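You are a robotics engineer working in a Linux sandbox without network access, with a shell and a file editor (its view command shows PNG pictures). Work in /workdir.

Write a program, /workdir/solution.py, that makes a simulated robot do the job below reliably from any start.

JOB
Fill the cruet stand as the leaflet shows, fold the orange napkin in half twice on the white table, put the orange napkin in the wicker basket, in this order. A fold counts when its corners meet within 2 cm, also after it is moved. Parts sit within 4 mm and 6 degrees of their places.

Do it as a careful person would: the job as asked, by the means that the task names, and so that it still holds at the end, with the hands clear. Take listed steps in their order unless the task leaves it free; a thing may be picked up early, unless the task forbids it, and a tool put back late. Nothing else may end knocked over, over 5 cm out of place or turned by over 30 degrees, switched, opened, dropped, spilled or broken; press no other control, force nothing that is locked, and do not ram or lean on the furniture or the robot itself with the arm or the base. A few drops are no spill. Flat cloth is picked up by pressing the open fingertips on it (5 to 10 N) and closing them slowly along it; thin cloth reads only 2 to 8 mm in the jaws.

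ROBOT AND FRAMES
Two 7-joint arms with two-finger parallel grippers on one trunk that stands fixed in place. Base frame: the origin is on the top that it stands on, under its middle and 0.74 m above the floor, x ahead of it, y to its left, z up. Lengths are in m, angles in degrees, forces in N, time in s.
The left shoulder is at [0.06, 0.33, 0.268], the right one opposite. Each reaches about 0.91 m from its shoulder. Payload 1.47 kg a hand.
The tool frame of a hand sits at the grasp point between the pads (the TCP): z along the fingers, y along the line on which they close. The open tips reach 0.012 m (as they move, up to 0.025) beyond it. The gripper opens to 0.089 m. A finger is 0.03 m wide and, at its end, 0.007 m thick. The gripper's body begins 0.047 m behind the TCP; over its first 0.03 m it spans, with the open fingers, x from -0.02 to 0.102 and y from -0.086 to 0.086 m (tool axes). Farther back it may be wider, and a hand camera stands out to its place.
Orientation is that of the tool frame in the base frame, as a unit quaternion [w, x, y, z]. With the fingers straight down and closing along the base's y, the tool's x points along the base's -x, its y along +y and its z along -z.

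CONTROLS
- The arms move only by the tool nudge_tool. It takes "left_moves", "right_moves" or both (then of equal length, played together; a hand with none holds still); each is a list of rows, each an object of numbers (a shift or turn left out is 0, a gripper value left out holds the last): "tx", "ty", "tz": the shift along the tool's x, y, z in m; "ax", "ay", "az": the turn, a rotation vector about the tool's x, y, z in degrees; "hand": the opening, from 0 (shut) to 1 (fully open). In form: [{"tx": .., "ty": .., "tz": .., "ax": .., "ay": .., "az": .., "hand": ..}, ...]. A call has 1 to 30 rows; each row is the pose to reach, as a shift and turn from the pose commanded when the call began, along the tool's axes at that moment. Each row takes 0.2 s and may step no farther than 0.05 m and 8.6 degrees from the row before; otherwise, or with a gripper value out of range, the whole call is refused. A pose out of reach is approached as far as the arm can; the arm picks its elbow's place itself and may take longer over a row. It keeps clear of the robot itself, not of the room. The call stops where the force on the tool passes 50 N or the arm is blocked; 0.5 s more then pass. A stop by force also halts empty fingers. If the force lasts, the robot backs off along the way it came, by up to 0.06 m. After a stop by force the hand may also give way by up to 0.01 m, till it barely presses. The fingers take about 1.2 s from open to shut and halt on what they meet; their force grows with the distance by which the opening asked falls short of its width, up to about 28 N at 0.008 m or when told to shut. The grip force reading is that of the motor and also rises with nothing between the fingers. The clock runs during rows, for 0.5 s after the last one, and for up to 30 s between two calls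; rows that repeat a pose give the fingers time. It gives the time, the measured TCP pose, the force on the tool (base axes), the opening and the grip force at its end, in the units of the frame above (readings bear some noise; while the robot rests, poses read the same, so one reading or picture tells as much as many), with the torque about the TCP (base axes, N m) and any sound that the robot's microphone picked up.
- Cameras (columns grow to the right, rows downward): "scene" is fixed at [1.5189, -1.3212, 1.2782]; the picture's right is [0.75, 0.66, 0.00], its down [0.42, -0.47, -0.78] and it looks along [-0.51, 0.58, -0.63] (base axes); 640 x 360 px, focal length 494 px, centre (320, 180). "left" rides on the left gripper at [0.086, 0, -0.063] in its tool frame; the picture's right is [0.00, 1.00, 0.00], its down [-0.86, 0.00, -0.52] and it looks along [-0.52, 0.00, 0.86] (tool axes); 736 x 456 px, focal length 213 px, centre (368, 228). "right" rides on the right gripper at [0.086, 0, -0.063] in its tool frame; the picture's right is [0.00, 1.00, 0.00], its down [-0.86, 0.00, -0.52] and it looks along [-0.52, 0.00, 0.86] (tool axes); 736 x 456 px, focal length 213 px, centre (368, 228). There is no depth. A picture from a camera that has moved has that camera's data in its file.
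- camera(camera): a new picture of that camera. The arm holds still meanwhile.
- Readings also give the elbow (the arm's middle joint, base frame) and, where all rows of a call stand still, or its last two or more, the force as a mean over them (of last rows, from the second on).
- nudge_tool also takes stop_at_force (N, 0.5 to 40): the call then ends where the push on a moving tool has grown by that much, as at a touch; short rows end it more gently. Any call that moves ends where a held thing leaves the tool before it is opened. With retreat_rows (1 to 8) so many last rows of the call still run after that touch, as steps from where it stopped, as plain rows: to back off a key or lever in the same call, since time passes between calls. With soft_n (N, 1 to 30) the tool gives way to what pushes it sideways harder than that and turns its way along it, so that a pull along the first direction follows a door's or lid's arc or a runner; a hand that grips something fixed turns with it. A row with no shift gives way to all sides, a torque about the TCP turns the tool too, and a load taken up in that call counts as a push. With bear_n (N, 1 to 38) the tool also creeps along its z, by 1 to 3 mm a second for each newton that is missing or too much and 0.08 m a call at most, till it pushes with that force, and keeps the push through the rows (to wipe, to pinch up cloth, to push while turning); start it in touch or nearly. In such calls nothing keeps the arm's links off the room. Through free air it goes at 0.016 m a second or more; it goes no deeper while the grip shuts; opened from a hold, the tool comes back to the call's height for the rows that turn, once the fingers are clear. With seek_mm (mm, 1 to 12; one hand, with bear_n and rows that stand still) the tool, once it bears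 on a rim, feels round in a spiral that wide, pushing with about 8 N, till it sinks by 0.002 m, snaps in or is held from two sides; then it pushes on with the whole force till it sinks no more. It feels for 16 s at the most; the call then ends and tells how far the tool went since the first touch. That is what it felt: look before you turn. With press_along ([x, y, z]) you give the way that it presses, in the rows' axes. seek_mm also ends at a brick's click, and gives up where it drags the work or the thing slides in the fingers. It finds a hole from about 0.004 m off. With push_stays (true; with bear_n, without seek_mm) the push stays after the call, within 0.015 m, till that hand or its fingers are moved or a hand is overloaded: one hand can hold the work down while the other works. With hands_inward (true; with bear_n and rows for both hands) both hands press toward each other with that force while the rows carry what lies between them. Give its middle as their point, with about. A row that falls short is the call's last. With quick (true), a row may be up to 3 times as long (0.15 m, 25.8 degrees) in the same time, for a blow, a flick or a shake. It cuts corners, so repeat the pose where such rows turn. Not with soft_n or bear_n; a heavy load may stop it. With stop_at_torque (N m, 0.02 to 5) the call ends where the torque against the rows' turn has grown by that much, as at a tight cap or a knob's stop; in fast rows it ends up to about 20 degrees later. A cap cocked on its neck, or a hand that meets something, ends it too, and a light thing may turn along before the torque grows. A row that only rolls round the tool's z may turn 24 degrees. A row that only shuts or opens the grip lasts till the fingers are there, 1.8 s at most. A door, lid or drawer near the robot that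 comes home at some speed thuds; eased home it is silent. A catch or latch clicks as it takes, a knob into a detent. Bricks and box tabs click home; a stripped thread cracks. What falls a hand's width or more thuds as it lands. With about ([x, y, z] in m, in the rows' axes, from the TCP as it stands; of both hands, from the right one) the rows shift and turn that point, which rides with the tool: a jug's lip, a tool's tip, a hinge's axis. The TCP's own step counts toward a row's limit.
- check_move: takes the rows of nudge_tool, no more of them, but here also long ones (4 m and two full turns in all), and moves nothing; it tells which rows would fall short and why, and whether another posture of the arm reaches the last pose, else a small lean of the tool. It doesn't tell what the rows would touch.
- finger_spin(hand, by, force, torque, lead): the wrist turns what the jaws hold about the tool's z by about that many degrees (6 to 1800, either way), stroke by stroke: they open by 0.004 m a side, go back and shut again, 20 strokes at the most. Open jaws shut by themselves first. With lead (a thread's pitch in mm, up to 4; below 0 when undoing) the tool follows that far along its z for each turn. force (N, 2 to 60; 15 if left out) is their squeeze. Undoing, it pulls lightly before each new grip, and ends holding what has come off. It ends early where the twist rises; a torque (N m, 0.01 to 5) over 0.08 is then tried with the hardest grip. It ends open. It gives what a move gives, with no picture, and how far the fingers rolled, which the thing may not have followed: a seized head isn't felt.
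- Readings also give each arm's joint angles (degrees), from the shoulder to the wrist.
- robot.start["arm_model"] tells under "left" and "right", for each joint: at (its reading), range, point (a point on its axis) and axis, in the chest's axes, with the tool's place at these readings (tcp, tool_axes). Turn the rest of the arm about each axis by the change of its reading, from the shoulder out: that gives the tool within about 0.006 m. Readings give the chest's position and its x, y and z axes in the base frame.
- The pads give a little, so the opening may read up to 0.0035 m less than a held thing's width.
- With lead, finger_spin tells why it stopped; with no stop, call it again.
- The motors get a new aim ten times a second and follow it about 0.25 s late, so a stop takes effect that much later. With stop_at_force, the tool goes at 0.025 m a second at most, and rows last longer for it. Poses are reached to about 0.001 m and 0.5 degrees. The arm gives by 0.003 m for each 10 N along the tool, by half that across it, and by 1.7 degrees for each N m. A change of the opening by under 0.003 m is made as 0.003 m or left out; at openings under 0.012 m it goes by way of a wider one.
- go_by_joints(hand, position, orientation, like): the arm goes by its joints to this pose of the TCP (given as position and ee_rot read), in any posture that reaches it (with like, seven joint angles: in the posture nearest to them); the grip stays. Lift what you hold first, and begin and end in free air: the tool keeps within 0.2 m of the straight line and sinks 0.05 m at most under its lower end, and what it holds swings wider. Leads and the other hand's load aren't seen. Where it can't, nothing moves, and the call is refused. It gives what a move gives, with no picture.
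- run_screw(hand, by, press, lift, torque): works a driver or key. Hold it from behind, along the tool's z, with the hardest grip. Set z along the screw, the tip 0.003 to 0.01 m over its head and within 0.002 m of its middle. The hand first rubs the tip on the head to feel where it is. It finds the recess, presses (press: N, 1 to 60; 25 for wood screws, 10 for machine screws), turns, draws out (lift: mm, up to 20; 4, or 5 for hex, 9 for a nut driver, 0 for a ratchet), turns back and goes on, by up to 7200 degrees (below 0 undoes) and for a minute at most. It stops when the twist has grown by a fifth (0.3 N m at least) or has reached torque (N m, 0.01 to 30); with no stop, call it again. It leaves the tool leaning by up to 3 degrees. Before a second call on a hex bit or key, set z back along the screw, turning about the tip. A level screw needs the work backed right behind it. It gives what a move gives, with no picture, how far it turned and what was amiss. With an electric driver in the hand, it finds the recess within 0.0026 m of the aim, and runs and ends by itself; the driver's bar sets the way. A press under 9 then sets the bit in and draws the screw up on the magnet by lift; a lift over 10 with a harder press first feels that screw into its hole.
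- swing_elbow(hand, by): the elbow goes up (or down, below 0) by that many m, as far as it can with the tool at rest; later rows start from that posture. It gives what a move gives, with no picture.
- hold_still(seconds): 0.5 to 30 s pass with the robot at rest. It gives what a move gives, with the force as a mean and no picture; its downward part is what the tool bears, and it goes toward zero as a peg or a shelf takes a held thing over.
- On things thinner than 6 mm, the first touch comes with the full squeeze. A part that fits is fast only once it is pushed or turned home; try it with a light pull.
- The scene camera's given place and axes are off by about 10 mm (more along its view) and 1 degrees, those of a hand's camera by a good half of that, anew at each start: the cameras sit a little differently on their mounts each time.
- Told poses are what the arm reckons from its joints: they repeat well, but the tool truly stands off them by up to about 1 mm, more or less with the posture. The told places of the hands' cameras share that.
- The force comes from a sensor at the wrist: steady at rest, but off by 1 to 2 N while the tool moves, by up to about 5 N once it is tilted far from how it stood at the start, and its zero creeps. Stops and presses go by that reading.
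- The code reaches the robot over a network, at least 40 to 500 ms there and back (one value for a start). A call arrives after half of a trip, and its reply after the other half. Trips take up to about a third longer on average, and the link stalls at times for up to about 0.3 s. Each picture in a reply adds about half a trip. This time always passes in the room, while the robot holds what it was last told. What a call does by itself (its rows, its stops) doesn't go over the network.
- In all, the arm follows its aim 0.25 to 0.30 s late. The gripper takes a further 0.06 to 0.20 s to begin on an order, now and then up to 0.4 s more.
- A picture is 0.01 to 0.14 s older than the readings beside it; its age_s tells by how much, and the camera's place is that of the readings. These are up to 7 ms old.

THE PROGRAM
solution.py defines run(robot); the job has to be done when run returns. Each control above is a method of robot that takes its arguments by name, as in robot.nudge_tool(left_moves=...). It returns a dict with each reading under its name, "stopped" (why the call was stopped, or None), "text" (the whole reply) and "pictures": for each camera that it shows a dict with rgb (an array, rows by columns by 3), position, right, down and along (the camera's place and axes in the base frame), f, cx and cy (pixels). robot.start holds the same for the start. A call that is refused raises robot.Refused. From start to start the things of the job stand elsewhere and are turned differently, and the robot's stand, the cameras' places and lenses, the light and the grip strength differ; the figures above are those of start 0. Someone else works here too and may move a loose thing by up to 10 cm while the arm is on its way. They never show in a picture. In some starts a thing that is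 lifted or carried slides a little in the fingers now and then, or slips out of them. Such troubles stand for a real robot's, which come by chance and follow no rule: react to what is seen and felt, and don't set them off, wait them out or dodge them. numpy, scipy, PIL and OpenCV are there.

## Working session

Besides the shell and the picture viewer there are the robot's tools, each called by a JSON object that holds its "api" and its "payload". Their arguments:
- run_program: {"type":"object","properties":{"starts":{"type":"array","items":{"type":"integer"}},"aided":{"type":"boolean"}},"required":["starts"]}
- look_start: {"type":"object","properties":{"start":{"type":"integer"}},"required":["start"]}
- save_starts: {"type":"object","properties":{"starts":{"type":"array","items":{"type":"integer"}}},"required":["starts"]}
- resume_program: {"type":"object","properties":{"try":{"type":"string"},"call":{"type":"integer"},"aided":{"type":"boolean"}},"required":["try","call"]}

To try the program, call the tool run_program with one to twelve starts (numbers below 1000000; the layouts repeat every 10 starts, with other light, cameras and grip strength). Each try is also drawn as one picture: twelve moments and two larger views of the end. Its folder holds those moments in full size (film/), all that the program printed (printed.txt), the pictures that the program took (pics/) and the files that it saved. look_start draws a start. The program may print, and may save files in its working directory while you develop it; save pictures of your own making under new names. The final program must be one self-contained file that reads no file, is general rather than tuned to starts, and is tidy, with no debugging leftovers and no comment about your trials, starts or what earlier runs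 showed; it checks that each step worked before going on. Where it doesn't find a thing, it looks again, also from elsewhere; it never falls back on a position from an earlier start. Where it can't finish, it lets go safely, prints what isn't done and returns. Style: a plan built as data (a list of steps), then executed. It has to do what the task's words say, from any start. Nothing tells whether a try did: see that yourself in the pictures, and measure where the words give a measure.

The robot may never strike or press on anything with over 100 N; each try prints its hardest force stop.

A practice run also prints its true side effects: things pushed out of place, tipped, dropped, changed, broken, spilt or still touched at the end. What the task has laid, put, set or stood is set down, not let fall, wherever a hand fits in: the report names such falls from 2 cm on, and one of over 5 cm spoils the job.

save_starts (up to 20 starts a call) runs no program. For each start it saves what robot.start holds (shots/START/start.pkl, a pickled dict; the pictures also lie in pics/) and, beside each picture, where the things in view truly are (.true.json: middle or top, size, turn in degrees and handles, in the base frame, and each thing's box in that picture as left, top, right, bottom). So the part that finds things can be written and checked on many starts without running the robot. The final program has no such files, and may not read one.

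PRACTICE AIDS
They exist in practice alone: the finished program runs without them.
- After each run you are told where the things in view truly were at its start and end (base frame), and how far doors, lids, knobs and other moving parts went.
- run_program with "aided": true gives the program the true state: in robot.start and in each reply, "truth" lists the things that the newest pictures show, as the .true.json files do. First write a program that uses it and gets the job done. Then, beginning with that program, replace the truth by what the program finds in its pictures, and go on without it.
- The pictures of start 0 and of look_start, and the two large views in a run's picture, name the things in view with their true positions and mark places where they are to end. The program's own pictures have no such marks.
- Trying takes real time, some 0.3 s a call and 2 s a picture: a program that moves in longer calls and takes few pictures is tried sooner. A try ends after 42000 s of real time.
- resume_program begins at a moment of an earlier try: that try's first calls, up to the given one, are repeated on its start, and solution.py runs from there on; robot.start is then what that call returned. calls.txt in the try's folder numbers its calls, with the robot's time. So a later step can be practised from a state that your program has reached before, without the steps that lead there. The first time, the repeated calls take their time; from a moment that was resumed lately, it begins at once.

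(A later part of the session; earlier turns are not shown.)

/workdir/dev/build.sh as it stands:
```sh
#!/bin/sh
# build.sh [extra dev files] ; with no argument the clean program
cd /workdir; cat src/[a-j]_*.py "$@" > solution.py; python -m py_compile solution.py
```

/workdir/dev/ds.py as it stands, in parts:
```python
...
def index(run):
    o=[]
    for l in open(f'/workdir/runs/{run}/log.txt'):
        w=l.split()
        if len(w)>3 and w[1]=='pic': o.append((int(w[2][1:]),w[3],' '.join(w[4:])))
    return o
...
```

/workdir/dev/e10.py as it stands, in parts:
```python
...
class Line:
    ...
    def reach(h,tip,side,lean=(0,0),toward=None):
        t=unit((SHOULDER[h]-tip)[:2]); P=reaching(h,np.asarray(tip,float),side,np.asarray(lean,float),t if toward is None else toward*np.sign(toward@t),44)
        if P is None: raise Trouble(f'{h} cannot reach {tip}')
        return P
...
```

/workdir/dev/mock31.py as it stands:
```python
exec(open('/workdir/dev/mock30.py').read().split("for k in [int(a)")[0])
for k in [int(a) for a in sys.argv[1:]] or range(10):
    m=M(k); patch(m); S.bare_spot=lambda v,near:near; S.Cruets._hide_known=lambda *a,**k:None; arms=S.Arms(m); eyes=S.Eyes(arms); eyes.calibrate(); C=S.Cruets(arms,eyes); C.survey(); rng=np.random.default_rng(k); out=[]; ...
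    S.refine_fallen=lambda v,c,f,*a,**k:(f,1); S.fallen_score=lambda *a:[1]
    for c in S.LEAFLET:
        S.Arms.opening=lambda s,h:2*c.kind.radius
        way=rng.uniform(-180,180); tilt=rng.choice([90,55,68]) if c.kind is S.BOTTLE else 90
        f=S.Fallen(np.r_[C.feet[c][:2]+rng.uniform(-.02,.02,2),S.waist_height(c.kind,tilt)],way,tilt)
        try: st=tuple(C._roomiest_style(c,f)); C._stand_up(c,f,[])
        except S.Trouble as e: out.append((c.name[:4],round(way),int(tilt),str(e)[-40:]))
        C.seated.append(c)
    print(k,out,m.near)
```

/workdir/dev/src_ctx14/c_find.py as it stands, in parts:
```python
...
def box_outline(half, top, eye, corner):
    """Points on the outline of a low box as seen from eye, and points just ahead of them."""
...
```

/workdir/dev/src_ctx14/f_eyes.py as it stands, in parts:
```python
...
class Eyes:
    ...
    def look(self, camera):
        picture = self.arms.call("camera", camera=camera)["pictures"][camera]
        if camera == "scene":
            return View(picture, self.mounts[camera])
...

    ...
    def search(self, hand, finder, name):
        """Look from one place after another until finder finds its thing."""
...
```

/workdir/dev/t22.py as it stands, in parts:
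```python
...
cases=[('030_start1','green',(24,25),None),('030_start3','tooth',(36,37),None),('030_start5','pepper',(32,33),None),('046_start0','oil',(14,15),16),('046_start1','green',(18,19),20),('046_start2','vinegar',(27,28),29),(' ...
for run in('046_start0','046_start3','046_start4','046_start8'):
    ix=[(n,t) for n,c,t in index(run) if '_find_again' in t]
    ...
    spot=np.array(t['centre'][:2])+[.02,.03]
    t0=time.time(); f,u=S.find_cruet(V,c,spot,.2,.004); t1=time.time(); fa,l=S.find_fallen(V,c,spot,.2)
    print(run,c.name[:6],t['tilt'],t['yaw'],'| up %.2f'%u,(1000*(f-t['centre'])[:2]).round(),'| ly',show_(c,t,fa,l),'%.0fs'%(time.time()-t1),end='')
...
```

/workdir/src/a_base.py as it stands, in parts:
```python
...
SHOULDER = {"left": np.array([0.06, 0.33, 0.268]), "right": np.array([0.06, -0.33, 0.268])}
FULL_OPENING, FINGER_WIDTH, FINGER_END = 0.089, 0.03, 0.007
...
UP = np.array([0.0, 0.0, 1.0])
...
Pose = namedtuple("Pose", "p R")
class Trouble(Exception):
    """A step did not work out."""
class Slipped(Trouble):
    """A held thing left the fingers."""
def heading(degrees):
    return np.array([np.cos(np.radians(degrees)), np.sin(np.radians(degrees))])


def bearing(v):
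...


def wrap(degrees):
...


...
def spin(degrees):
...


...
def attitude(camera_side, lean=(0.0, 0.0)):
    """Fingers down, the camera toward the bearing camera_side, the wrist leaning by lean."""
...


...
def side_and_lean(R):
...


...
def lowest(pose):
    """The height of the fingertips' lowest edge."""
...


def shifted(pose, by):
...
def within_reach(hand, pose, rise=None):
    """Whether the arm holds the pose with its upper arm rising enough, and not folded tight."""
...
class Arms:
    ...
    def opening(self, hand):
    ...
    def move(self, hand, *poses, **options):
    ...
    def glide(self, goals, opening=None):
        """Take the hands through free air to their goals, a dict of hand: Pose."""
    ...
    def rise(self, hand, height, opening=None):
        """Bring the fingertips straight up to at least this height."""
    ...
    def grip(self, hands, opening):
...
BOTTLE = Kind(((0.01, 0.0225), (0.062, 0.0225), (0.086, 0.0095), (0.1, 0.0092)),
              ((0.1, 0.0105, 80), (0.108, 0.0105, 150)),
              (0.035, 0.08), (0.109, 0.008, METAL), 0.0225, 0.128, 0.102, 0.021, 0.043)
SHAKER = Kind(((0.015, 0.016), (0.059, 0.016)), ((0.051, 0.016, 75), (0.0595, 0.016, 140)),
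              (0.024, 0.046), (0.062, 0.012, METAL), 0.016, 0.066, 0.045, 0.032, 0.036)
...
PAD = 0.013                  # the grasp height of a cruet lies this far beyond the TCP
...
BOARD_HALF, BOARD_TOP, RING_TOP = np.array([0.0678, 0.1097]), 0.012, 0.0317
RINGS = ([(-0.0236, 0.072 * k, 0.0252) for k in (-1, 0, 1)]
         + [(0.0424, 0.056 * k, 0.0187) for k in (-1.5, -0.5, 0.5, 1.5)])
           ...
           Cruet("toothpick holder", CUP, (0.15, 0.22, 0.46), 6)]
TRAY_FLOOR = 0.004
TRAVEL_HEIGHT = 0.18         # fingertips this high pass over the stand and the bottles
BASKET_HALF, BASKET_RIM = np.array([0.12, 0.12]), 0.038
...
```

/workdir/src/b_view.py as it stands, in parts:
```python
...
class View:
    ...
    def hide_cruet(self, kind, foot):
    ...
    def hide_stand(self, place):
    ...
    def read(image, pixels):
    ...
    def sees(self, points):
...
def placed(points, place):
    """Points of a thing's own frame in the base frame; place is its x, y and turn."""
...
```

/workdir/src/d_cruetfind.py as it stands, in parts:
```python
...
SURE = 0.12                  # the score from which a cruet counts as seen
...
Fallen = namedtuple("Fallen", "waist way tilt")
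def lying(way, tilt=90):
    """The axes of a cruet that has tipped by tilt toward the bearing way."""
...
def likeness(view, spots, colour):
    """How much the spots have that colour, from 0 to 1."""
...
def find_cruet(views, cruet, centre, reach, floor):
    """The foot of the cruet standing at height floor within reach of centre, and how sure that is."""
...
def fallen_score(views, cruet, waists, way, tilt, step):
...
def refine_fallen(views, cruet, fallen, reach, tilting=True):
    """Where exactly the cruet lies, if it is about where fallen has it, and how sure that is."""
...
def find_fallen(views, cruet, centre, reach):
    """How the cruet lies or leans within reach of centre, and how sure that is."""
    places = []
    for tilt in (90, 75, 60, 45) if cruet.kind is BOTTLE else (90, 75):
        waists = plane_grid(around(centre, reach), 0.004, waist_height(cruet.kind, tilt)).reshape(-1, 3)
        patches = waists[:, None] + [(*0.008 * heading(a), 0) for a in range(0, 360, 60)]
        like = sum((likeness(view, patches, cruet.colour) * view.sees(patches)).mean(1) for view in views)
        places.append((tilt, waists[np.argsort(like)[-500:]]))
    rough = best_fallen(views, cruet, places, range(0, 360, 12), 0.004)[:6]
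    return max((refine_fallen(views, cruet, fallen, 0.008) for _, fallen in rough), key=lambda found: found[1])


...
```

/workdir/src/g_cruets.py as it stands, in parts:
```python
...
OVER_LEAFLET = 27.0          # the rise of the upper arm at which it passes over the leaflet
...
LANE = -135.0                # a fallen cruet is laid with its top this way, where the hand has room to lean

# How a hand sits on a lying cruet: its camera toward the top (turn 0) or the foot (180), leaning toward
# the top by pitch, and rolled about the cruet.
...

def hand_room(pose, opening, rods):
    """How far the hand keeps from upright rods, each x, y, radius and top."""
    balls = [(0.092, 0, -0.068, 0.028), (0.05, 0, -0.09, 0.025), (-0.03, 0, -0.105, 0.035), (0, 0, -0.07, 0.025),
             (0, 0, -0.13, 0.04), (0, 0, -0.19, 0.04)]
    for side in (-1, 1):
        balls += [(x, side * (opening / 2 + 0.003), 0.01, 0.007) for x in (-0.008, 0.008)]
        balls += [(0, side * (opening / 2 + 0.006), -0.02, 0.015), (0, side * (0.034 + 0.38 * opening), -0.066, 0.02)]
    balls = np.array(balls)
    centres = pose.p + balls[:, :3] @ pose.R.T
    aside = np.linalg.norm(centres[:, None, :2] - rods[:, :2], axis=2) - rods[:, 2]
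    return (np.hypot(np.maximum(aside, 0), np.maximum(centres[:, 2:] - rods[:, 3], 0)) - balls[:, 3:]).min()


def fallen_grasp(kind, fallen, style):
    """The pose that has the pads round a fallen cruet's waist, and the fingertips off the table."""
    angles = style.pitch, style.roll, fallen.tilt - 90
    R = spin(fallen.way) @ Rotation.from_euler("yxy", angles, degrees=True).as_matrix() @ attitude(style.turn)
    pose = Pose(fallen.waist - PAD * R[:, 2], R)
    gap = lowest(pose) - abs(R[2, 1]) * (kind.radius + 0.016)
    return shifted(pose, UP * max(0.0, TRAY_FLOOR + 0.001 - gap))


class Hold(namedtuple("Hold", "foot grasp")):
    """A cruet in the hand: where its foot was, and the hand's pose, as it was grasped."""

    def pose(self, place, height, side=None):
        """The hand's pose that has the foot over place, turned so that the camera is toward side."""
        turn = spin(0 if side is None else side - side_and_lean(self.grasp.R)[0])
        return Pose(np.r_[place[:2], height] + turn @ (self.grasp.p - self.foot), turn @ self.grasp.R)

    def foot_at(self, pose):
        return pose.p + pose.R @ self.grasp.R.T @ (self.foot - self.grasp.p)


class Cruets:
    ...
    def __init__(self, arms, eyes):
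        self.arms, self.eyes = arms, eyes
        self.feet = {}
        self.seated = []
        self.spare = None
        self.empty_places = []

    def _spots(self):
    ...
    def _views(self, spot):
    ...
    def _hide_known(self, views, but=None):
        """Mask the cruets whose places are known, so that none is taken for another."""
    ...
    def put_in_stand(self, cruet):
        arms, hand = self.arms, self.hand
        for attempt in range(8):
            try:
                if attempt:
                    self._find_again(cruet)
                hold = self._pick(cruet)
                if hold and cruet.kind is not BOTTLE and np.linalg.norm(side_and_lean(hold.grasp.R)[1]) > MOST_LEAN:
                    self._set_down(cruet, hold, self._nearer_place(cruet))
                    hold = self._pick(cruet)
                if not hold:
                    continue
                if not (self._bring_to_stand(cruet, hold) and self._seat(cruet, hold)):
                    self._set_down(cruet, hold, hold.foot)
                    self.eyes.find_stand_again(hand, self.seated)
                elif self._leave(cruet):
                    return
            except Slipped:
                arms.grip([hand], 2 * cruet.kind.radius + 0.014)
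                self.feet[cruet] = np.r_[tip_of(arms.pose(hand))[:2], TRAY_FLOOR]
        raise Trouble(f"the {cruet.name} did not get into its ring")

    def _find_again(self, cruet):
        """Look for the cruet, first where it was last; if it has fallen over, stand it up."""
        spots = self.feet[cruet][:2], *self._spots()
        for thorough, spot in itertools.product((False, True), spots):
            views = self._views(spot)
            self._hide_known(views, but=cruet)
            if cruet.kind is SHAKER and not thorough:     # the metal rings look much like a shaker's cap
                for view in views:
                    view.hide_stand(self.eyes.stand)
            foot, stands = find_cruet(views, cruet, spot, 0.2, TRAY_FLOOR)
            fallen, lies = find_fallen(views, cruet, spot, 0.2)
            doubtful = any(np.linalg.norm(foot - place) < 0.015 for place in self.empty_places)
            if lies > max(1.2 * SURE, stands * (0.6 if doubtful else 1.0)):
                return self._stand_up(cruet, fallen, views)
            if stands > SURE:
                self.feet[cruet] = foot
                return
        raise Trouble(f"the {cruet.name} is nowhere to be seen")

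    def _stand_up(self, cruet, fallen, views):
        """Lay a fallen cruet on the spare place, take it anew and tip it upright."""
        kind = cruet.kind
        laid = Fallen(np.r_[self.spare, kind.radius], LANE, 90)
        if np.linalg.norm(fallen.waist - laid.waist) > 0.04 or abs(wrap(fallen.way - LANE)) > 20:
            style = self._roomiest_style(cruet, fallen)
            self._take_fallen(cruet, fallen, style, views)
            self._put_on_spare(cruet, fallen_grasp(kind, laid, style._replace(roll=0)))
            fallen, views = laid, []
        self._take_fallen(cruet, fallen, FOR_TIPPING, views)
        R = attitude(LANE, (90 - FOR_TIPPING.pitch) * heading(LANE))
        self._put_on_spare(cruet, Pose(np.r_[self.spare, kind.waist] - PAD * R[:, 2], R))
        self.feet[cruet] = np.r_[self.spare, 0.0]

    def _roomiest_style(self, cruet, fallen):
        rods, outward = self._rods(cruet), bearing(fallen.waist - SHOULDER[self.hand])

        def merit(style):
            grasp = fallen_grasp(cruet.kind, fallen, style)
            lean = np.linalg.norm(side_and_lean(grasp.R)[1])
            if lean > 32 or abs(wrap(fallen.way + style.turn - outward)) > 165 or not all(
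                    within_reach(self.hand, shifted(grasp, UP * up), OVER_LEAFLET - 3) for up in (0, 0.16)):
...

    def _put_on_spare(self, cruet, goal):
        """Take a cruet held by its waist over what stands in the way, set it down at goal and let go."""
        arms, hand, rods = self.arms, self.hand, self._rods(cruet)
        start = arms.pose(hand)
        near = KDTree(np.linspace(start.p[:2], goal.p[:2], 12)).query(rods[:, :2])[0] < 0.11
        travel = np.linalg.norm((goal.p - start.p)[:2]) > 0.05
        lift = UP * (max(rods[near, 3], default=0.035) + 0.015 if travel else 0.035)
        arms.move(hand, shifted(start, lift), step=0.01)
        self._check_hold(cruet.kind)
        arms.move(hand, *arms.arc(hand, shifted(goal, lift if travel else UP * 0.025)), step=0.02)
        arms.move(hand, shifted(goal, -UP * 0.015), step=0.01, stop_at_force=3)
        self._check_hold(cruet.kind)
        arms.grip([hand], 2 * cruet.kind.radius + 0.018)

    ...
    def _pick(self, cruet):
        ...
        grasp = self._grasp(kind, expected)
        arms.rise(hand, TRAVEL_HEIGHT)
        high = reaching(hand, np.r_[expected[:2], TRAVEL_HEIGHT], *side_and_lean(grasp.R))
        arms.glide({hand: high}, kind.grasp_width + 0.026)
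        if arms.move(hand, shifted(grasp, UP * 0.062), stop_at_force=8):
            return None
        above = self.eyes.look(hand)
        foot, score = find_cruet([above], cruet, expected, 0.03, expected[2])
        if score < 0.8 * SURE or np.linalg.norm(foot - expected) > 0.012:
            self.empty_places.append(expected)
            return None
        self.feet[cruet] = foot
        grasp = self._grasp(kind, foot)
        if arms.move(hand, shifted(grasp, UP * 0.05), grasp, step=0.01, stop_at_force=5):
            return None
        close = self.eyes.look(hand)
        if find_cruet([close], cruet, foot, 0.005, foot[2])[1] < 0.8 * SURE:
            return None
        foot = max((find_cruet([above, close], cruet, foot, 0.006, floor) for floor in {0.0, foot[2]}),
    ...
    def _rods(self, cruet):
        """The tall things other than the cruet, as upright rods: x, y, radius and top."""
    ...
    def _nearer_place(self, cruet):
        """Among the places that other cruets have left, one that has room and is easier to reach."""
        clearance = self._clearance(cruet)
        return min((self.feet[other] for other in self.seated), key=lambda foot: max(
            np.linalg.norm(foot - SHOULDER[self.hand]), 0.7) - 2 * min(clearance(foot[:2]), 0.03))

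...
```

View /tmp/a.png

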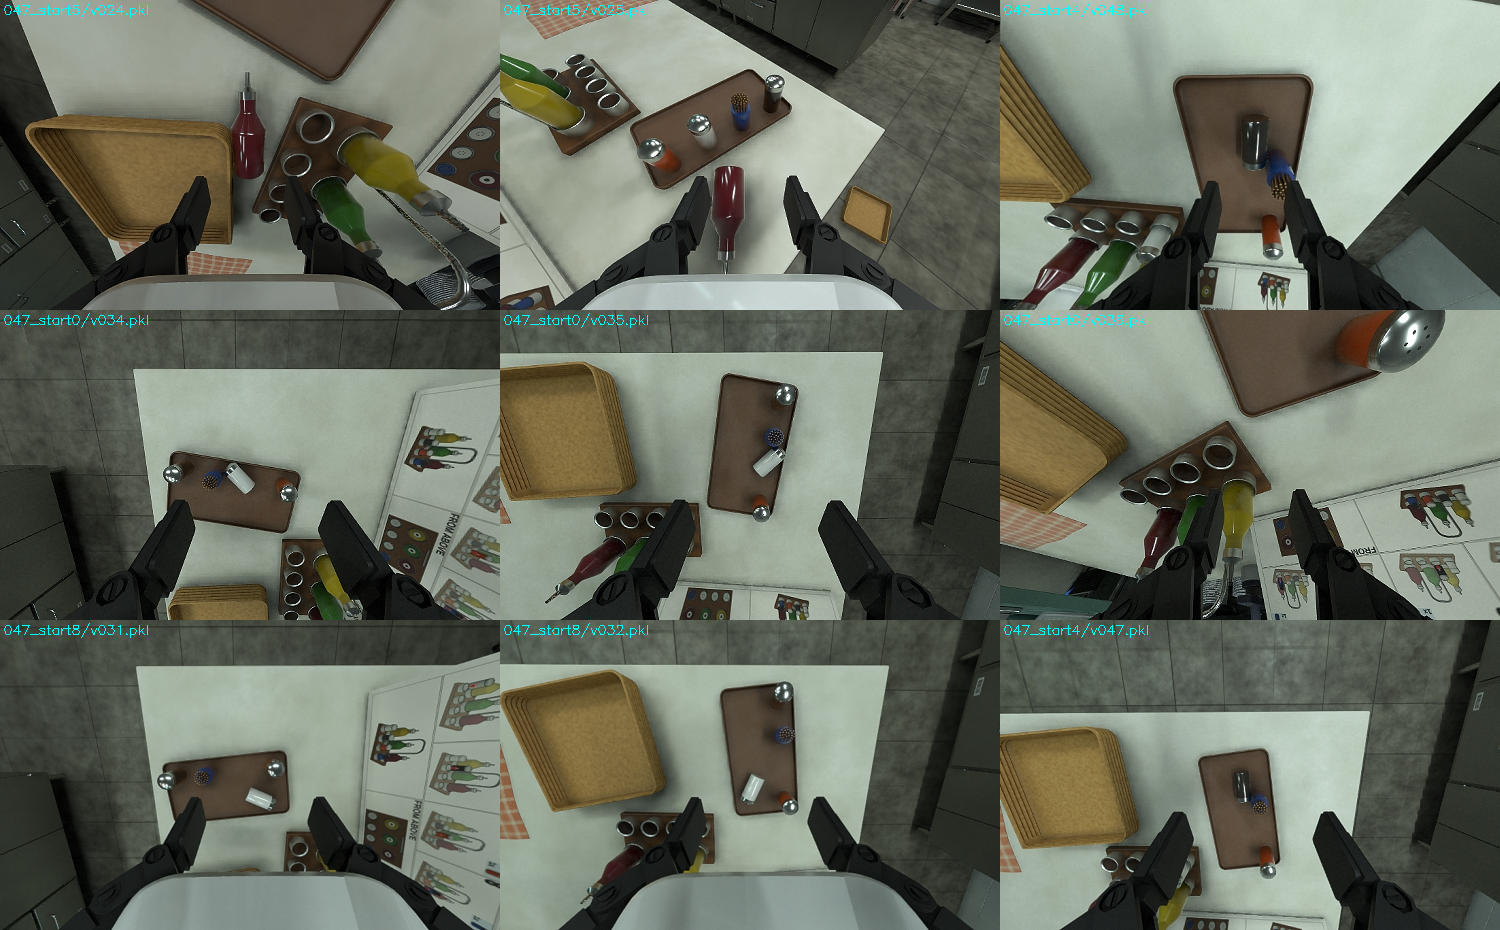

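```bash
cd /workdir && python - <<'EOF'
def edit(p,*pairs):
    s=open(p).read()
    for a,b in pairs:
        assert a in s,a; s=s.replace(a,b)
    open(p,'w').write(s)
edit('src/a_base.py',('TRAY_FLOOR = 0.004','TRAY_FLOOR, TRAY_RIM = 0.004, 0.012'))
edit('src/d_cruetfind.py',('''    places = []
    for tilt in (90''','''    def like(waists, radius):
        spots = waists[:, None] + [(*radius * heading(a), 0) for a in range(0, 360, 30)]
        return sum(likeness(view, spots, cruet.colour) * view.sees(spots) for view in views)

    places = []
    for tilt in (90'''),('''        patches = waists[:, None] + [(*0.008 * heading(a), 0) for a in range(0, 360, 60)]
        like = sum((likeness(view, patches, cruet.colour) * view.sees(patches)).mean(1) for view in views)
        places.append((tilt, waists[np.argsort(like)[-500:]]))''','''        beside = like(waists, cruet.kind.radius + 0.01).reshape(-1, 2, 6).max(1).min(1)
        places.append((tilt, waists[np.argsort(like(waists, 0.008).mean(1) - beside / 2)[-600:]]))'''))
p='src/g_cruets.py'; s=open(p).read()
a=s.index('# How a hand sits'); b=s.index('def hand_room')
s=s[:a]+'''# How a hand sits on a fallen cruet: its camera toward the top (turn 0) or the foot (180), leaning toward
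# the top by pitch, rolled about the cruet, and slid from its waist toward the top.
Style = namedtuple("Style", "turn pitch roll slide")
FOR_TIPPING = Style(180, 55, 0, 0.0)
JAW_PLAY = 0.016             # how much wider than a fallen cruet the jaws are opened


def styles(kind):
    slides = (-0.026, -0.013, 0.0, 0.013) + ((kind.grasp - kind.waist,) if kind is BOTTLE else ())
    return [Style(turn, *rest) for turn, most in ((0, 20), (180, 50))
            for rest in itertools.product(range(-20, most + 1, 10), range(-14, 15, 7), slides)]


def girth(kind, style):
    return 2 * kind.radius if style.slide < 0.02 else kind.grasp_width


'''+s[b:]
a=s.index('def fallen_grasp'); b=s.index('class Hold')
s=s[:a]+'''def fallen_grasp(kind, fallen, style):
    """The pose that has the pads round a fallen cruet, and how far down past its axis they reach.

    The fingertips stay above the tray's rim, except for tipping, which is done on the bare table.
    """
    angles = style.pitch, style.roll, fallen.tilt - 90
    R = spin(fallen.way) @ Rotation.from_euler("yxy", angles, degrees=True).as_matrix() @ attitude(style.turn)
    middle = fallen.waist + style.slide * lying(fallen.way, fallen.tilt)[:, 2]
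    pose = Pose(middle - PAD * R[:, 2], R)
    floor = 0.001 + (TRAY_FLOOR if style == FOR_TIPPING else TRAY_RIM)
    pose = shifted(pose, UP * max(0.0, floor + abs(R[2, 1]) * (girth(kind, style) / 2 + FINGER_END) - lowest(pose)))
    return pose, middle[2] - lowest(pose)


'''+s[b:]
a=s.index('    def _find_again'); b=s.index('    def _put_on_spare')
s=s[:a]+'''    def _find_again(self, cruet):
        """Look for the cruet, first where it was last; if it has fallen over, stand it up."""
        stand = self.eyes.stand
        last = stand[:2] + np.clip(self.feet[cruet][:2] - stand[:2], (0.12, -0.38), (0.19, 0.1))
        for thorough, spot in itertools.product((False, True), (last, *self._spots())):
            views = self._views(spot)
            self._hide_known(views, but=cruet)
            for view in () if thorough else views:
                for place in self.looked_in_vain:
                    view.hide_cruet(cruet.kind, place)
                if cruet.kind is SHAKER:          # the metal rings look much like a shaker's cap
                    view.hide_stand(stand)
            foot, stands = find_cruet(views, cruet, spot, 0.18, TRAY_FLOOR)
            fallen, lies = find_fallen(views, cruet, spot, 0.18)
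            if lies > max(1.2 * SURE, stands):
                return self._stand_up(cruet, fallen, views)
            if stands > SURE:
                self.feet[cruet] = foot
                return
        raise Trouble(f"the {cruet.name} is nowhere to be seen")

    def _stand_up(self, cruet, fallen, views):
        """Lay a fallen cruet on the spare place, take it anew and tip it upright."""
        kind = cruet.kind
        laid = Fallen(np.r_[self.spare, kind.radius], LANE, 90)
        if np.linalg.norm(fallen.waist - laid.waist) > 0.04 or abs(wrap(fallen.way - LANE)) > 20:
            style = self._roomiest_style(cruet, fallen)
            self._take_fallen(cruet, fallen, style, views)
            self._put_on_spare(cruet, fallen_grasp(kind, laid, style._replace(roll=0))[0])
            fallen, views = laid, []
        self._take_fallen(cruet, fallen, FOR_TIPPING, views)
        R = attitude(LANE, (90 - FOR_TIPPING.pitch) * heading(LANE))
        self._put_on_spare(cruet, Pose(np.r_[self.spare, kind.waist] - PAD * R[:, 2], R))
        self.feet[cruet] = np.r_[self.spare, 0.0]

    def _roomiest_style(self, cruet, fallen):
        """The way to take a fallen cruet that keeps the hand farthest from other things, if it is new."""
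        basket = self.eyes.search(self.hand, find_basket, "basket")
        walls = placed(box_outline(BASKET_HALF - 0.003, 0.0, np.zeros(2), 0.01)[0], basket)
        rings = placed(np.array(RINGS), self.eyes.stand)
        rods = np.vstack([self._rods(cruet), [(x, y, 0.005, BASKET_RIM) for x, y, _ in walls],
                          [(x, y, radius + 0.002, RING_TOP) for x, y, radius in rings]])
        outward = bearing(fallen.waist - SHOULDER[self.hand])

        def merit(style):
            grasp, depth = fallen_grasp(cruet.kind, fallen, style)
            lean = np.linalg.norm(side_and_lean(grasp.R)[1])
            if depth < 0.004 or lean > 32 or abs(wrap(fallen.way + style.turn - outward)) > 165 or not all(
                    within_reach(self.hand, shifted(grasp, UP * up), OVER_LEAFLET - 3) for up in (0, 0.16)):
                return -np.inf
            room = hand_room(grasp, girth(cruet.kind, style) + JAW_PLAY, rods)
            return (min(room, 0.012) - 1e-4 * (lean + abs(style.roll)) - 0.08 * abs(style.slide)
                    - 0.005 * self.slides_tried.count(style.slide))

        style = max(styles(cruet.kind), key=merit)
        if merit(style) < -0.02:
            raise Trouble(f"the {cruet.name} has fallen where the hand cannot get at it")
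        self.slides_tried.append(style.slide)
        return style

    def _take_fallen(self, cruet, fallen, style, views):
        """Look closely at a fallen cruet, which the views have shown, and grasp it."""
        arms, hand, kind = self.arms, self.hand, cruet.kind
        expected, _ = fallen_grasp(kind, fallen, style)
        arms.rise(hand, TRAVEL_HEIGHT)
        arms.glide({hand: shifted(expected, UP * 0.16)}, girth(kind, style) + JAW_PLAY)
        arms.move(hand, shifted(expected, UP * 0.09), stop_at_force=8)
        close = self.eyes.look(hand)
        fallen, _ = refine_fallen([*views, close], cruet, fallen, 0.012 if views else 0.028, tilting=bool(views))
        if fallen_score([close], cruet, fallen.waist[None], fallen.way, fallen.tilt, 0.001)[0] < 0.6 * SURE:
            self.looked_in_vain.append(fallen.waist * [1, 1, 0])
            raise Slipped("it lies elsewhere")
        grasp, depth = fallen_grasp(kind, fallen, style)
        arms.move(hand, shifted(grasp, UP * 0.06), grasp, step=0.01, stop_at_force=4)
        if arms.pose(hand).p[2] > grasp.p[2] + depth - 0.001:
            raise Slipped("the fingers did not get round it")
        arms.grip([hand], 0.0)
        if not -0.004 < arms.opening(hand) - girth(kind, style) < 0.0015:
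            raise Slipped("the fingers missed it, or hold more than it")

'''+s[b:]
open(p,'w').write(s)
edit(p,('''        self.empty_places = []
''','''        self.looked_in_vain, self.slides_tried = [], []
'''),('''        arms, hand = self.arms, self.hand
        for attempt in range(8):''','''        arms, hand = self.arms, self.hand
        self.looked_in_vain, self.slides_tried = [], []
        for attempt in range(10):'''),
('''        if score < 0.8 * SURE or np.linalg.norm(foot - expected) > 0.012:
            self.empty_places.append(expected)
            return None''','''        if score < 0.8 * SURE:
            self.looked_in_vain.append(expected)
        if score < 0.8 * SURE or np.linalg.norm(foot - expected) > 0.012:
            return None'''),
('''        """Take a cruet held by its waist over what stands in the way, set it down at goal and let go."""
        arms, hand, rods = self.arms, self.hand, self._rods(cruet)
        start = arms.pose(hand)''','''        """Take a cruet that is held lying over what stands in the way, set it down at goal and let go."""
        arms, hand, rods = self.arms, self.hand, self._rods(cruet)
        start, width = arms.pose(hand), arms.opening(hand)'''),
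('''        arms.grip([hand], 2 * cruet.kind.radius + 0.018)''','''        arms.grip([hand], width + JAW_PLAY)'''),
('''                arms.grip([hand], 2 * cruet.kind.radius + 0.014)
''','''                arms.grip([hand], max(arms.opening(hand), cruet.kind.grasp_width) + 0.012)
'''))
edit('dev/t22.py',("for run in('046_start0','046_start3','046_start4','046_start8'):","cases=cases[:7]+[('047_start0','salt',(34,35),None),('047_start8','salt',(31,32),None),('047_start4','salt',(30,31),None),('047_start4','pepper',(46,47),None),('047_start4','pepper',(49,50),None),('047_start5','vinegar',(22,23),None)]\nfor run in():"),(",.2,.004)",",.18,.004)"),("spot,.2)","spot,.18)"))
EOF
cd dev; python t22.py | cut -c1-110; cd ..; sed -i 's/S.refine_fallen=/S.Eyes.search=lambda s,h,f,n,o=S.Eyes.search:np.r_[.7,eyes.stand[1]+.12,0] if n=="basket" else o(s,h,f,n); S.refine_fallen=/; s/S.Arms.opening=lambda s,h:2\*c.kind.radius/S.Arms.opening=lambda s,h:S.girth(c.kind,S.Style(0,0,0,C.slides_tried[-1] if C.slides_tried and s.pose(h).R[2,2]<-.7 else 0))/; s/st=tuple(C._roomiest_style(c,f));/C.slides_tried=[];/' dev/mock31.py; dev/build.sh dev/hooks2.py && python dev/mock31.py 2>&1 | tail -12 | cut -c1-330
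```

```text
030_start1 green  90 -6.0 | up 0.16 [  2. -26.] | ly 0.19 [ 5. -2.  4.] way 87 tilt 88 5s
030_start3 toothp 90 169.0 | up 0.09 [ -0. -15.] | ly 0.36 [1. 1. 2.] way -97 tilt 90 4s
030_start5 pepper 90 -3.0 | up 0.20 [-87. 167.] | ly 0.22 [ 1. -0.  2.] way -98 tilt 96 4s
046_start0 oil bo 90 170.0 | up 0.10 [-11. -43.] | ly 0.28 [ 0. -2.  4.] way 79 tilt 88 5s | joint 0.23 [ 0. -
046_start1 green  54 75.0 | up 0.09 [ -0. -36.] | ly 0.23 [ 1. -2. -0.] way -88 tilt 53 5s | joint 0.20 [ 1. -
046_start2 vinega 66 14.0 | up 0.13 [-37.  38.] | ly 0.23 [ 0. -0.  0.] way 92 tilt 68 6s | joint 0.20 [-0. -1
046_start8 pepper 90 8.0 | up 0.16 [-87. -86.] | ly 0.25 [-0.  1. -0.] way -84 tilt 92 4s | joint 0.21 [-0.  1
047_start0 salt s 90 43.0 | up 0.10 [-103.  150.] | ly 0.64 [-1. -2. -2.] way -46 tilt 90 4s
047_start8 salt s 90 66.0 | up 0.14 [-16. 197.] | ly 0.62 [-1. -0. -1.] way 155 tilt 88 4s
047_start4 salt s 90 9.0 | up 0.20 [-32.   4.] | ly 0.36 [-0.  0.  3.] way 102 tilt 88 4s
047_start4 pepper 90 96.0 | up 0.14 [165.  61.] | ly 0.17 [-0.  2. -2.] way -173 tilt 90 4s
047_start4 pepper 90 95.0 | up 0.15 [176.  49.] | ly 0.14 [ -3. -11.   9.] way -157 tilt 68 4s
047_start5 vinega 90 16.0 | up 0.12 [-153.   70.] | ly 0.43 [ 1. -2.  3.] way -74 tilt 90 6s
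0 [('pepp', 83, 90, 's fallen where the hand cannot get at it')] {}
1 [('pepp', -71, 90, 's fallen where the hand cannot get at it')] {}
2 [] {}
3 [('pepp', 86, 90, 's fallen where the hand cannot get at it')] {}
4 [] {}
5 [] {}
6 [] {}
7 [] {'_stand_up/_take_fallen/nudge_tool r-stand': 7}
8 [('pepp', 113, 90, 's fallen where the hand cannot get at it')] {}
9 [] {}
```

```bash
cd /workdir && python - <<'EOF'
def edit(p,*pairs):
    s=open(p).read()
    for a,b in pairs:
        assert a in s,a; s=s.replace(a,b)
    open(p,'w').write(s)
edit('src/g_cruets.py',('''rolled about the cruet, and slid from its waist toward the top.
Style = namedtuple("Style", "turn pitch roll slide")
FOR_TIPPING = Style(180, 55, 0, 0.0)''','''rolled about the cruet, slid from its waist toward the top, its fingertips above floor.
Style = namedtuple("Style", "turn pitch roll slide floor")
FOR_TIPPING = Style(180, 55, 0, 0.0, TRAY_FLOOR)'''),
('''    return [Style(turn, *rest) for turn, most in ((0, 20), (180, 50))
            for rest in itertools.product(range(-20, most + 1, 10), range(-14, 15, 7), slides)]''',
'''    return [Style(turn, *rest) for turn, most in ((0, 20), (180, 50)) for rest in itertools.product(
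        range(-20, most + 1, 10), range(-21, 22, 7), slides, (TRAY_RIM, TRAY_FLOOR))]'''),
('''reach.

    The fingertips stay above the tray's rim, except for tipping, which is done on the bare table.
    """''','''reach."""'''),
('''    floor = 0.001 + (TRAY_FLOOR if style == FOR_TIPPING else TRAY_RIM)
    pose = shifted(pose, UP * max(0.0, floor + abs(R[2, 1]) * (girth(kind, style) / 2 + FINGER_END) - lowest(pose)))
''','''    gap = lowest(pose) - abs(R[2, 1]) * (girth(kind, style) / 2 + FINGER_END) - style.floor
    pose = shifted(pose, UP * max(0.0, 0.001 - gap))
'''),
('''- 0.08 * abs(style.slide)
                    - 0.005''','''- 0.08 * abs(style.slide)
                    + 0.4 * (style.floor - TRAY_RIM) - 0.005'''))
EOF
sed -i 's/else 0))/else 0,0))/' dev/mock31.py; dev/build.sh dev/hooks2.py && time python dev/mock31.py 2>&1 | tail -12 | cut -c1-330; cat src/h_fingers.py src/i_napkin.py
```

```text
0 [] {}
1 [] {}
2 [] {}
3 [] {}
4 [] {}
5 [] {}
6 [] {}
7 [] {'_stand_up/_take_fallen/nudge_tool r-stand': 7}
8 [] {}
9 [] {}


# ------------------------------------------------------------------ handling cloth

# A pinch sets one finger on the cloth (depth in from the hem) and the other on the table (outside it).
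# The hand is rolled till the load on the two, from -1 (all on the inner) to 1 (all on the outer), lies
# within balance. The outer finger then sweeps the hem up against the inner one, pressing with bear.
Pinch = namedtuple("Pinch", "depth outside thickness bear balance follow reads")
SINGLE_HEM = Pinch(0.0465, 0.006, 0.001, 6, (-0.35, 0.35), 1.0, (0.0012, 0.006))
DOUBLE_HEM = Pinch(0.041, 0.008, 0.0014, 6, (-0.4, 0.4), 1.0, (0.0036, 0.008))
CLOSED_CORNER = Pinch(0.042, 0.012, 0.0015, 8, (-0.6, -0.1), 0.7, (0.0015, 0.03))


HOP = 0.005


class Fingers:
    """Slides, pinches and lays cloth."""

    def __init__(self, arms):
        self.arms = arms
        self.table = dict.fromkeys(HANDS, 0.0)   # the height at which each hand last felt the table

    def slide(self, hand, places):
        """Press on the cloth and lead it through places, each its middle's x, y and the hand's side."""
        def over(place, height):
            return reaching(hand, np.r_[place[:2], height], place[2], pitch_only=True)

        arms = self.arms
        arms.glide({hand: reaching(hand, np.r_[places[0][:2], 0.16], places[0][2])}, 0.07)
        arms.move(hand, over(places[0], 0.06), over(places[0], 0.025))
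        arms.move(hand, over(places[0], 0.0), step=0.008)
        arms.settle(hand, bear_n=5)
        for here, there in zip(places, places[1:]):
            height = lowest(arms.pose(hand))
            count = max(1, int(abs(there[2] - here[2]) / 4))
            arms.move(hand, *[over(here + (there - here) * k / count, height) for k in range(1, count + 1)],
                      step=0.02, bear_n=5)
        arms.rise(hand, 0.12)

    def poise(self, pinch, hems, inward, side):
        """Bring the hands over their places at the hems; returns their poses as a function of height."""
        opening = pinch.depth + pinch.outside
        middles = {hand: hem + inward * (pinch.depth - opening / 2) for hand, hem in hems.items()}
        roll = -inward * np.degrees(np.arctan(pinch.thickness / (opening + FINGER_END)))

        def at(height):
            return {hand: reaching(hand, np.r_[middle, height], side, roll, True) for hand, middle in middles.items()}

        if max(np.linalg.norm(self.arms.pose(hand).p[:2] - middles[hand]) for hand in hems) > 0.04 or \
                max(abs(wrap(side_and_lean(self.arms.pose(hand).R)[0] - side)) for hand in hems) > 20:
            self.arms.glide({hand: reaching(hand, np.r_[middle, TRAVEL_HEIGHT], side)
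                             for hand, middle in middles.items()}, opening)
        self.arms.follow([at(0.06)], step=0.03, opening=opening)
        return at

    def pinch(self, pinch, at, inward):
        """Take up the hems; returns whether each hand holds as much cloth as it should."""
        arms, opening, hands = self.arms, pinch.depth + pinch.outside, list(at(0.03))
        arms.follow([at(0.032)], step=0.03)
        if any(abs(arms.opening(hand) - opening) > 0.002 for hand in hands):
            arms.grip(hands, opening)
        arms.follow([at(0.008 + pinch.thickness + finger_reach(opening) - TIP)], step=0.008)
        self._level(pinch, hands, inward)
        for hand in hands:
            self.table[hand] = lowest(arms.pose(hand)) + TIP - finger_reach(opening) - 0.0006
        arms.call("nudge_tool", **{hand + "_moves": self._sweep(pinch, hand, inward) for hand in hands},
                  bear_n=pinch.bear)
        ease = [{"tz": -rise, "hand": 0.0} for rise in (0.002, 0.004, 0.005, 0.005, 0.006, 0.006)]
        arms.call("nudge_tool", **{hand + "_moves": ease for hand in hands})
        return all(pinch.reads[0] <= arms.opening(hand) <= pinch.reads[1] for hand in hands)

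    def _level(self, pinch, hands, inward):
        arms, opening = self.arms, pinch.depth + pinch.outside
        unloaded = {hand: arms.wrench(hand) for hand in hands}
        rolls = dict.fromkeys(hands, 0.0)
        for attempt in range(10):
            moves = {hand + "_moves": [{"ax": rolls[hand]}] * (4 if attempt else 6) for hand in hands}
            arms.call("nudge_tool", **moves, bear_n=pinch.bear, push_stays=True)
            for hand in hands:
                R = arms.pose(hand).R
                force, torque = arms.wrench(hand) - unloaded[hand]
                torque -= np.cross(R[:, 2] * finger_reach(opening), force)
                sense = np.sign(R[:2, 1] @ inward)
                balance = sense * (torque @ R[:, 0]) / max(force[2], 2) / (opening / 2 + 0.003)
                good = balance <= pinch.balance[1] and (balance >= pinch.balance[0] or attempt >= 5)
                error = np.clip(balance - np.mean(pinch.balance), -1, 1)
                rolls[hand] = 0.0 if good else float(sense * error * 0.035 / (opening + FINGER_END))
            if not any(rolls.values()):
                return

    def _sweep(self, pinch, hand, inward):
        """Rows that shut the hand while its inner fingertip stays put and the outer one stays on the table."""
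        R, start = self.arms.pose(hand).R, self.arms.opening(hand)
        sense = np.sign(R[:2, 1] @ inward)
        drop = max(0.0, np.tan(np.radians(-inward @ side_and_lean(R)[1]))) * (
            pinch.depth + pinch.outside + FINGER_END)

        def fingertip(opening):
            return np.array([0, sense * opening / 2, pinch.follow * finger_reach(opening)])

        def slope(opening):
            return np.degrees(np.arctan(drop / (opening + FINGER_END)))

        rows = []
        for opening in np.linspace(start, 0, int(start / 0.005) + 1)[1:]:
            roll = -sense * (slope(max(opening, 0.02)) - slope(start))
            x, y, z = fingertip(start) - Rotation.from_euler("x", roll, degrees=True).apply(fingertip(opening))
            rows.append({"tx": x, "ty": y, "tz": z, "ax": roll,
                         "hand": max(opening, 0.014) / FULL_OPENING if opening else 0.0})
        return rows + rows[-1:] * 3

    def spread(self, hands, forward, opening):
        """Open the hands so that the rear finger stays put and the other one pushes the hem forward."""
        moves = {}
        for hand in hands:
            R, rows = self.arms.pose(hand).R, []
            for width in np.linspace(0.004, opening, 6)[1:]:
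                x, y, z = R.T @ np.r_[forward * width / 2, abs(R[2, 1]) * width / 2]
                rows.append({"tx": x, "ty": y, "tz": z, "hand": max(width, 0.014) / FULL_OPENING})
            moves[hand + "_moves"] = rows + rows[-1:] * 2
        self.arms.call("nudge_tool", **moves)

    def stroke(self, hands, way, rise=0.03):
        """Brush the standing hems over: level along way, then up."""
        poses = {hand: self.arms.pose(hand) for hand in hands}
        self.arms.release([{hand: shifted(pose, np.r_[way * share, z]) for hand, pose in poses.items()}
                           for share, z in ((0, HOP), (0.55, HOP), (1, 0), (1, rise))], step=0.008)

    def lay_over(self, ends, forward, side, height, short, stroke, slack=0.0):
        """Lift the pinched hems and lay them over, so that they come to lie at ends."""
        arms = self.arms
        starts = {hand: tip_of(arms.pose(hand))[:2] for hand in ends}
        inward = {"left": heading(side) * -slack, "right": heading(side) * slack}

        def at(places, ahead, z):
            return {hand: reaching(hand, np.r_[place + forward * ahead + inward[hand], z + self.table[hand]], side)
                    for hand, place in places.items()}

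        arms.follow([at(starts, 0, 0.04)], step=0.008)
        arms.follow([at(starts, 0.015, 0.08), at(starts, 0.06, 0.14)], step=0.02)
        arms.follow([at(ends, -back, back - 0.033) for back in (0.16, 0.12, 0.085)], step=0.02)
        last = {hand: shifted(pose, np.r_[-forward * (short + 0.02), 0])
                for hand, pose in at(ends, 0.02, height).items()}
        arms.follow([at(ends, -0.06, 0.03), last], step=0.01)
        self.spread(ends, forward, 0.03)
        self.stroke(ends, forward * stroke)
        arms.release([at(ends, -0.08, 0.17)], step=0.03)


# ------------------------------------------------------------------ the napkin

INSET = 0.065                # how far from its corners the napkin is taken for the first fold
BEYOND = (-0.001, 0.006)  # how far past the far hem the left and the right hand aim
STAGGER = 0.008              # how far to the right they aim, so that the layers end flush on that side
SLACK = 0.0
INSETS2 = (0.09, 0.11, 0.11, 0.125, 0.09)
SHORT2, LATERAL2, HIGH = 0.05, 0.002, 0.11


def rectangle(half, place):
    """Points round the edge of a rectangle."""
    along, edge = np.linspace(-1, 1, 13), np.ones(13)
    points = np.vstack([np.c_[along, edge], np.c_[along, -edge], np.c_[edge, along], np.c_[-edge, along]])
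    return points * half @ spin(place[2])[:2, :2].T + place[:2]


def room_for(half, place, obstacles):
    """How far a rectangle at place keeps from the points obstacles."""
    return box_distance((obstacles - place[:2]) @ spin(place[2])[:2, :2], half).min()


def arms_gap(left_grip, right_grip):
    """How far the right wrist keeps from the left forearm, with both hands upright over the table."""
    elbow, wrist = elbow_and_wrist("left", np.r_[left_grip, 0.33])
    return np.linalg.norm(np.cross(np.r_[right_grip, 0.33] - SHOULDER["left"] - wrist, unit(elbow - wrist)))


class Napkin:
    """Folds the napkin and puts it away; the left hand does all but the first fold alone."""

    hand = "left"

    def __init__(self, arms, eyes):
        self.arms, self.eyes, self.fingers = arms, eyes, Fingers(arms)
        self.middle, self.facing = None, 0.0

    def see(self, height=0.22):
        """Look down on the napkin; returns it as a Cloth."""
        eyes = self.eyes
        for attempt in range(5):
            if self.middle is None:
                self.middle = eyes.search(self.hand, spot_napkin, "napkin")
            view = eyes.look_down(self.hand, self.middle, min(0.33, height + 0.03 * attempt))
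            rim, true_edge = napkin_rim(view, self.middle, eyes.basket)
            if rim is None:
                self.middle = None
                continue
            cloth = Cloth(rim, self.facing)
            self.middle, self.facing = cloth.middle, cloth.turn
            eyes.table_edge = eyes.table_edge or find_table_edge(view)
            if true_edge.all():
                return cloth
        raise Trouble("the napkin does not show as a whole")

    def see_basket(self):
        eyes = self.eyes
        for _ in range(3):
            if eyes.basket is not None:
                spot = eyes.basket[:2] + [-0.05, 0.08]
                eyes.basket = find_basket(eyes.look_down(self.hand, spot, 0.24))
                if eyes.basket is not None:
                    return eyes.basket
            eyes.basket = eyes.search(self.hand, find_basket, "basket")
        raise Trouble("the basket does not show clearly")

    def obstacles(self):
        eyes = self.eyes
        return np.vstack([rectangle(BASKET_HALF, eyes.basket), rectangle(BOARD_HALF, eyes.stand),
                          SHOULDER["left"][:2] + 0.07 * np.array([heading(a) for a in range(0, 360, 15)]),
                          np.c_[np.linspace(0, 0.9, 60), np.full(60, eyes.table_edge + 0.005)]])

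    def bring(self, cloth, goal, height=0.22):
        """Slide the napkin to goal (its middle's x, y and its turn); returns it as it then lies."""
        obstacles = self.obstacles()
        for _ in range(4):
            start = np.r_[cloth.middle, cloth.turn]
            if np.linalg.norm((goal - start) * [1, 1, 0.003]) < 0.012:
                return cloth
            via = detour(start, goal, lambda place: room_for(cloth.size / 2, place, obstacles), 0.03)
            offset = [0, 0, -10 - (start[2] + goal[2]) / 2]
            self.fingers.slide(self.hand, [start + offset, via + offset, goal + offset])
            self.middle, self.facing = goal[:2], goal[2]
            cloth = self.see(height)
        raise Trouble("the napkin does not slide to where it is needed")

    def take(self, pinch, cloth, hems, inward, side):
        """Pinch up the hems, if the napkin still lies as cloth; returns whether they are held."""
        fingers = self.fingers
        fingers.poise(pinch, hems, inward, side)
        hems = {hand: self._hem_close_up(hand, cloth, hem, inward) for hand, hem in hems.items()}
        if any(hem is None for hem in hems.values()):
            return False
        at = fingers.poise(pinch, hems, inward, side)
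        if fingers.pinch(pinch, at, inward):
            return True
        fingers.spread(hems, -inward, 0.03)
        fingers.stroke(hems, -inward * 0.025)
        return False

    def _hem_close_up(self, hand, cloth, hem, inward):
        """Where the hem is, as seen from just above it; None if the napkin has been moved."""
        rim, true_edge = napkin_rim(self.eyes.look(hand), cloth.middle, self.eyes.basket)
        near = [] if rim is None else rim[true_edge & (np.linalg.norm(rim - hem, axis=1) < 0.1)]
        if len(near) < 30 or np.percentile(KDTree(cloth.rim).query(near)[0], 70) > 0.012:
            return None
        depth, aside = ((near - hem) @ spin(bearing(inward))[:2, :2]).T
        depth = depth[np.abs(aside) < 0.02]
        return hem + inward * np.percentile(depth, 10) if len(depth) > 10 else None

    def _bench(self):
        """The place for the first fold: clear of things, and within easy reach of both hands."""
        eyes, left, right = self.eyes, SHOULDER["left"][:2], SHOULDER["right"][:2]
        half = np.full(2, NAPKIN_HALF)
        basket, stand = rectangle(BASKET_HALF, eyes.basket), rectangle(BOARD_HALF, eyes.stand)
        best = None
        for place in map(np.array, itertools.product(
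                np.arange(0.35, 0.5, 0.005), np.arange(eyes.table_edge - 0.4, eyes.table_edge - 0.2, 0.005),
                range(-35, 1, 5))):
            h = NAPKIN_HALF
            left_grip, right_grip, right_end, *outermost = place[:2] + np.array([
                (0.019 - h, h - INSET), (0.019 - h, INSET - h), (h + 0.02, INSET - h),
                (0.019 - h, h - INSET + 0.11), (h, h - INSET + 0.11), (-h, h + 0.01)]) @ spin(place[2])[:2, :2].T
            room = room_for(half, place, basket)
            beyond = np.linalg.norm(np.vstack([basket, stand]) - right_end, axis=1).min()
            slack = [room - 0.024, room_for(half, place, stand) - 0.03, room_for(half, place, left[None]) - 0.11,
                     eyes.table_edge - 0.025 - max(y for _, y in outermost), np.linalg.norm(right_grip - left) - 0.16,
                     beyond - 0.033, arms_gap(left_grip, right_grip) - 0.128]
            stretch = np.linalg.norm(right_end - right)
            cost = (100 * np.maximum(np.negative(slack), 0).sum() + 2 * max(0, 0.035 - room)
                    + 6 * max(0, 0.044 - beyond)
                    + 10 * max(0, 0.255 - np.linalg.norm(left_grip - left))
                    + 2 * max(0, right_grip[1] - left[1])
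                    + max(stretch, 0.62) + 5 * max(0, stretch - 0.76)
                    + 1.5 * max(np.linalg.norm(right_grip - right), 0.69)
                    + 0.02 * np.linalg.norm(place[:2] - self.middle) + 0.0003 * abs(place[2]))
            if best is None or cost < best[0]:
                best = cost, place
        return best[1]

    def fold_once(self):
        """Lay the near hem over onto the far one, with both hands."""
        arms, eyes = self.arms, self.eyes
        eyes.park("right")
        self.see_basket()
        for _ in range(4):
            cloth = self.see(0.28)
            if eyes.table_edge is None:
                eyes.table_edge = eyes.search(self.hand, find_table_edge, "table's edge")
            cloth = self.bring(cloth, self._bench(), 0.26)
            near_right, near_left, far_right, far_left = (cloth.corner(a, b) for a in (-1, 1) for b in (-1, 1))
            side = bearing(near_left - near_right + far_left - far_right)
            forward, across = heading(side - 90), heading(side)
            hems = {"left": near_left - INSET * across, "right": near_right + INSET * across}
            far = {"left": far_left + (far_right - far_left) * INSET / (2 * NAPKIN_HALF) + BEYOND[0] * forward,
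                   "right": far_right + (far_left - far_right) * INSET / (2 * NAPKIN_HALF) + BEYOND[1] * forward}
            if arms.pose("right").p[1] < -0.25:
                arms.glide({"right": reaching("right", [0.5, -0.2, 0.31], 90)})
            if self.take(SINGLE_HEM, cloth, hems, forward, side):
                break
            self._clear_right_hand()
        else:
            raise Trouble("the napkin's hem could not be picked up")
        grips = {hand: tip_of(arms.pose(hand))[:2] for hand in HANDS}
        ends = {hand: grips[hand] + forward * ((far[hand] - grips[hand]) @ forward) - STAGGER * across
                for hand in HANDS}
        self.fingers.lay_over(ends, forward, side, 0.0065, 0.036, 0.036, slack=SLACK)
        self._clear_right_hand()
        self.middle = self.middle + forward * NAPKIN_HALF / 2
        self._check_size(self.see(), (NAPKIN_HALF, 2 * NAPKIN_HALF))

    def _clear_right_hand(self):
        self.arms.rise("right", 0.24)
        self.eyes.park("right")

    def _check_size(self, cloth, size):
        self.cloth = cloth
        if np.abs(cloth.size - size - 0.008).max() > 0.025:
            raise Trouble("the folded napkin measures %.0f by %.0f cm" % tuple(100 * cloth.size))

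    def fold_again(self):
        """Lay the right end over onto the left one."""
        cloth, hand = self.cloth, self.hand
        for inset in INSETS2:
            cloth = self.bring(cloth, np.array([0.44, self.eyes.table_edge - 0.325, 0.0]))
            start, end = cloth.corner(1, -1), cloth.corner(1, 1)
            forward = unit(end - start)
            side = bearing(forward) - 90
            hem = start + inset * unit(cloth.corner(-1, -1) - start)
            if self.take(DOUBLE_HEM, cloth, {hand: hem}, forward, side):
                break
            cloth = self.see()
        else:
            raise Trouble("the napkin's end could not be picked up")
        end = end + heading(side) * ((hem - start) @ heading(side) + LATERAL2)
        self.fingers.lay_over({hand: end}, forward, side, 0.0075, SHORT2, 0.025)
        self.middle = self.middle + forward * NAPKIN_HALF / 2
        self._check_size(self.see(0.17), (NAPKIN_HALF, NAPKIN_HALF))

    def put_in_basket(self):
        """Take the napkin by the corner where its creases meet, and draw it in over the rim."""
        arms, hand = self.arms, self.hand
        for _ in range(4):
            basket = self.see_basket()
            frame = spin(basket[2])[:2, :2]
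            cloth = self.bring(self.see(0.17), np.r_[basket[:2] + frame @ [0.0, 0.292], basket[2] + 40], 0.17)
            forward = heading(cloth.turn - 135)
            corner = cloth.corner(-1, -1)
            corner = corner + forward * ((cloth.rim - corner) @ forward).max()
            if self.take(CLOSED_CORNER, cloth, {hand: corner}, -forward, cloth.turn - 45):
                break
        else:
            raise Trouble("the folded napkin could not be picked up")
        grip, via = tip_of(arms.pose(hand))[:2], basket[:2] + frame @ [0.03, 0.07]
        diagonal = heading(basket[2] - 135)
        end = basket[:2] + diagonal * (0.132 - CLOSED_CORNER.depth)

        def at(place, height, turned=1.0):
            return reaching(hand, np.r_[place, height], cloth.turn - 45 + turned * (basket[2] - cloth.turn))

        arms.move(hand, at(grip, 0.04, 0), step=0.008)
        arms.move(hand, at(grip + 0.01 * forward, 0.075, 0), at((grip + via) / 2, HIGH, 0), at(via, HIGH, 0.6),
                  at(end - 0.075 * diagonal, HIGH), step=0.012)
        arms.move(hand, at(end - 0.025 * diagonal, 0.055), at(end, 0.018), step=0.01)
        self.fingers.spread([hand], diagonal, 0.036)
        rim, _ = napkin_rim(self.eyes.look_down(hand, basket[:2], 0.2), basket[:2])
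        if rim is None or box_distance((rim - basket[:2]) @ frame, BASKET_HALF).max() > 0.005:
            raise Trouble("the napkin does not lie inside the basket")
real	0m36.385s
user	0m36.287s
sys	0m0.184s
```

```bash
cd /workdir && dev/build.sh dev/hooks2.py
```

```text
(no output)
```

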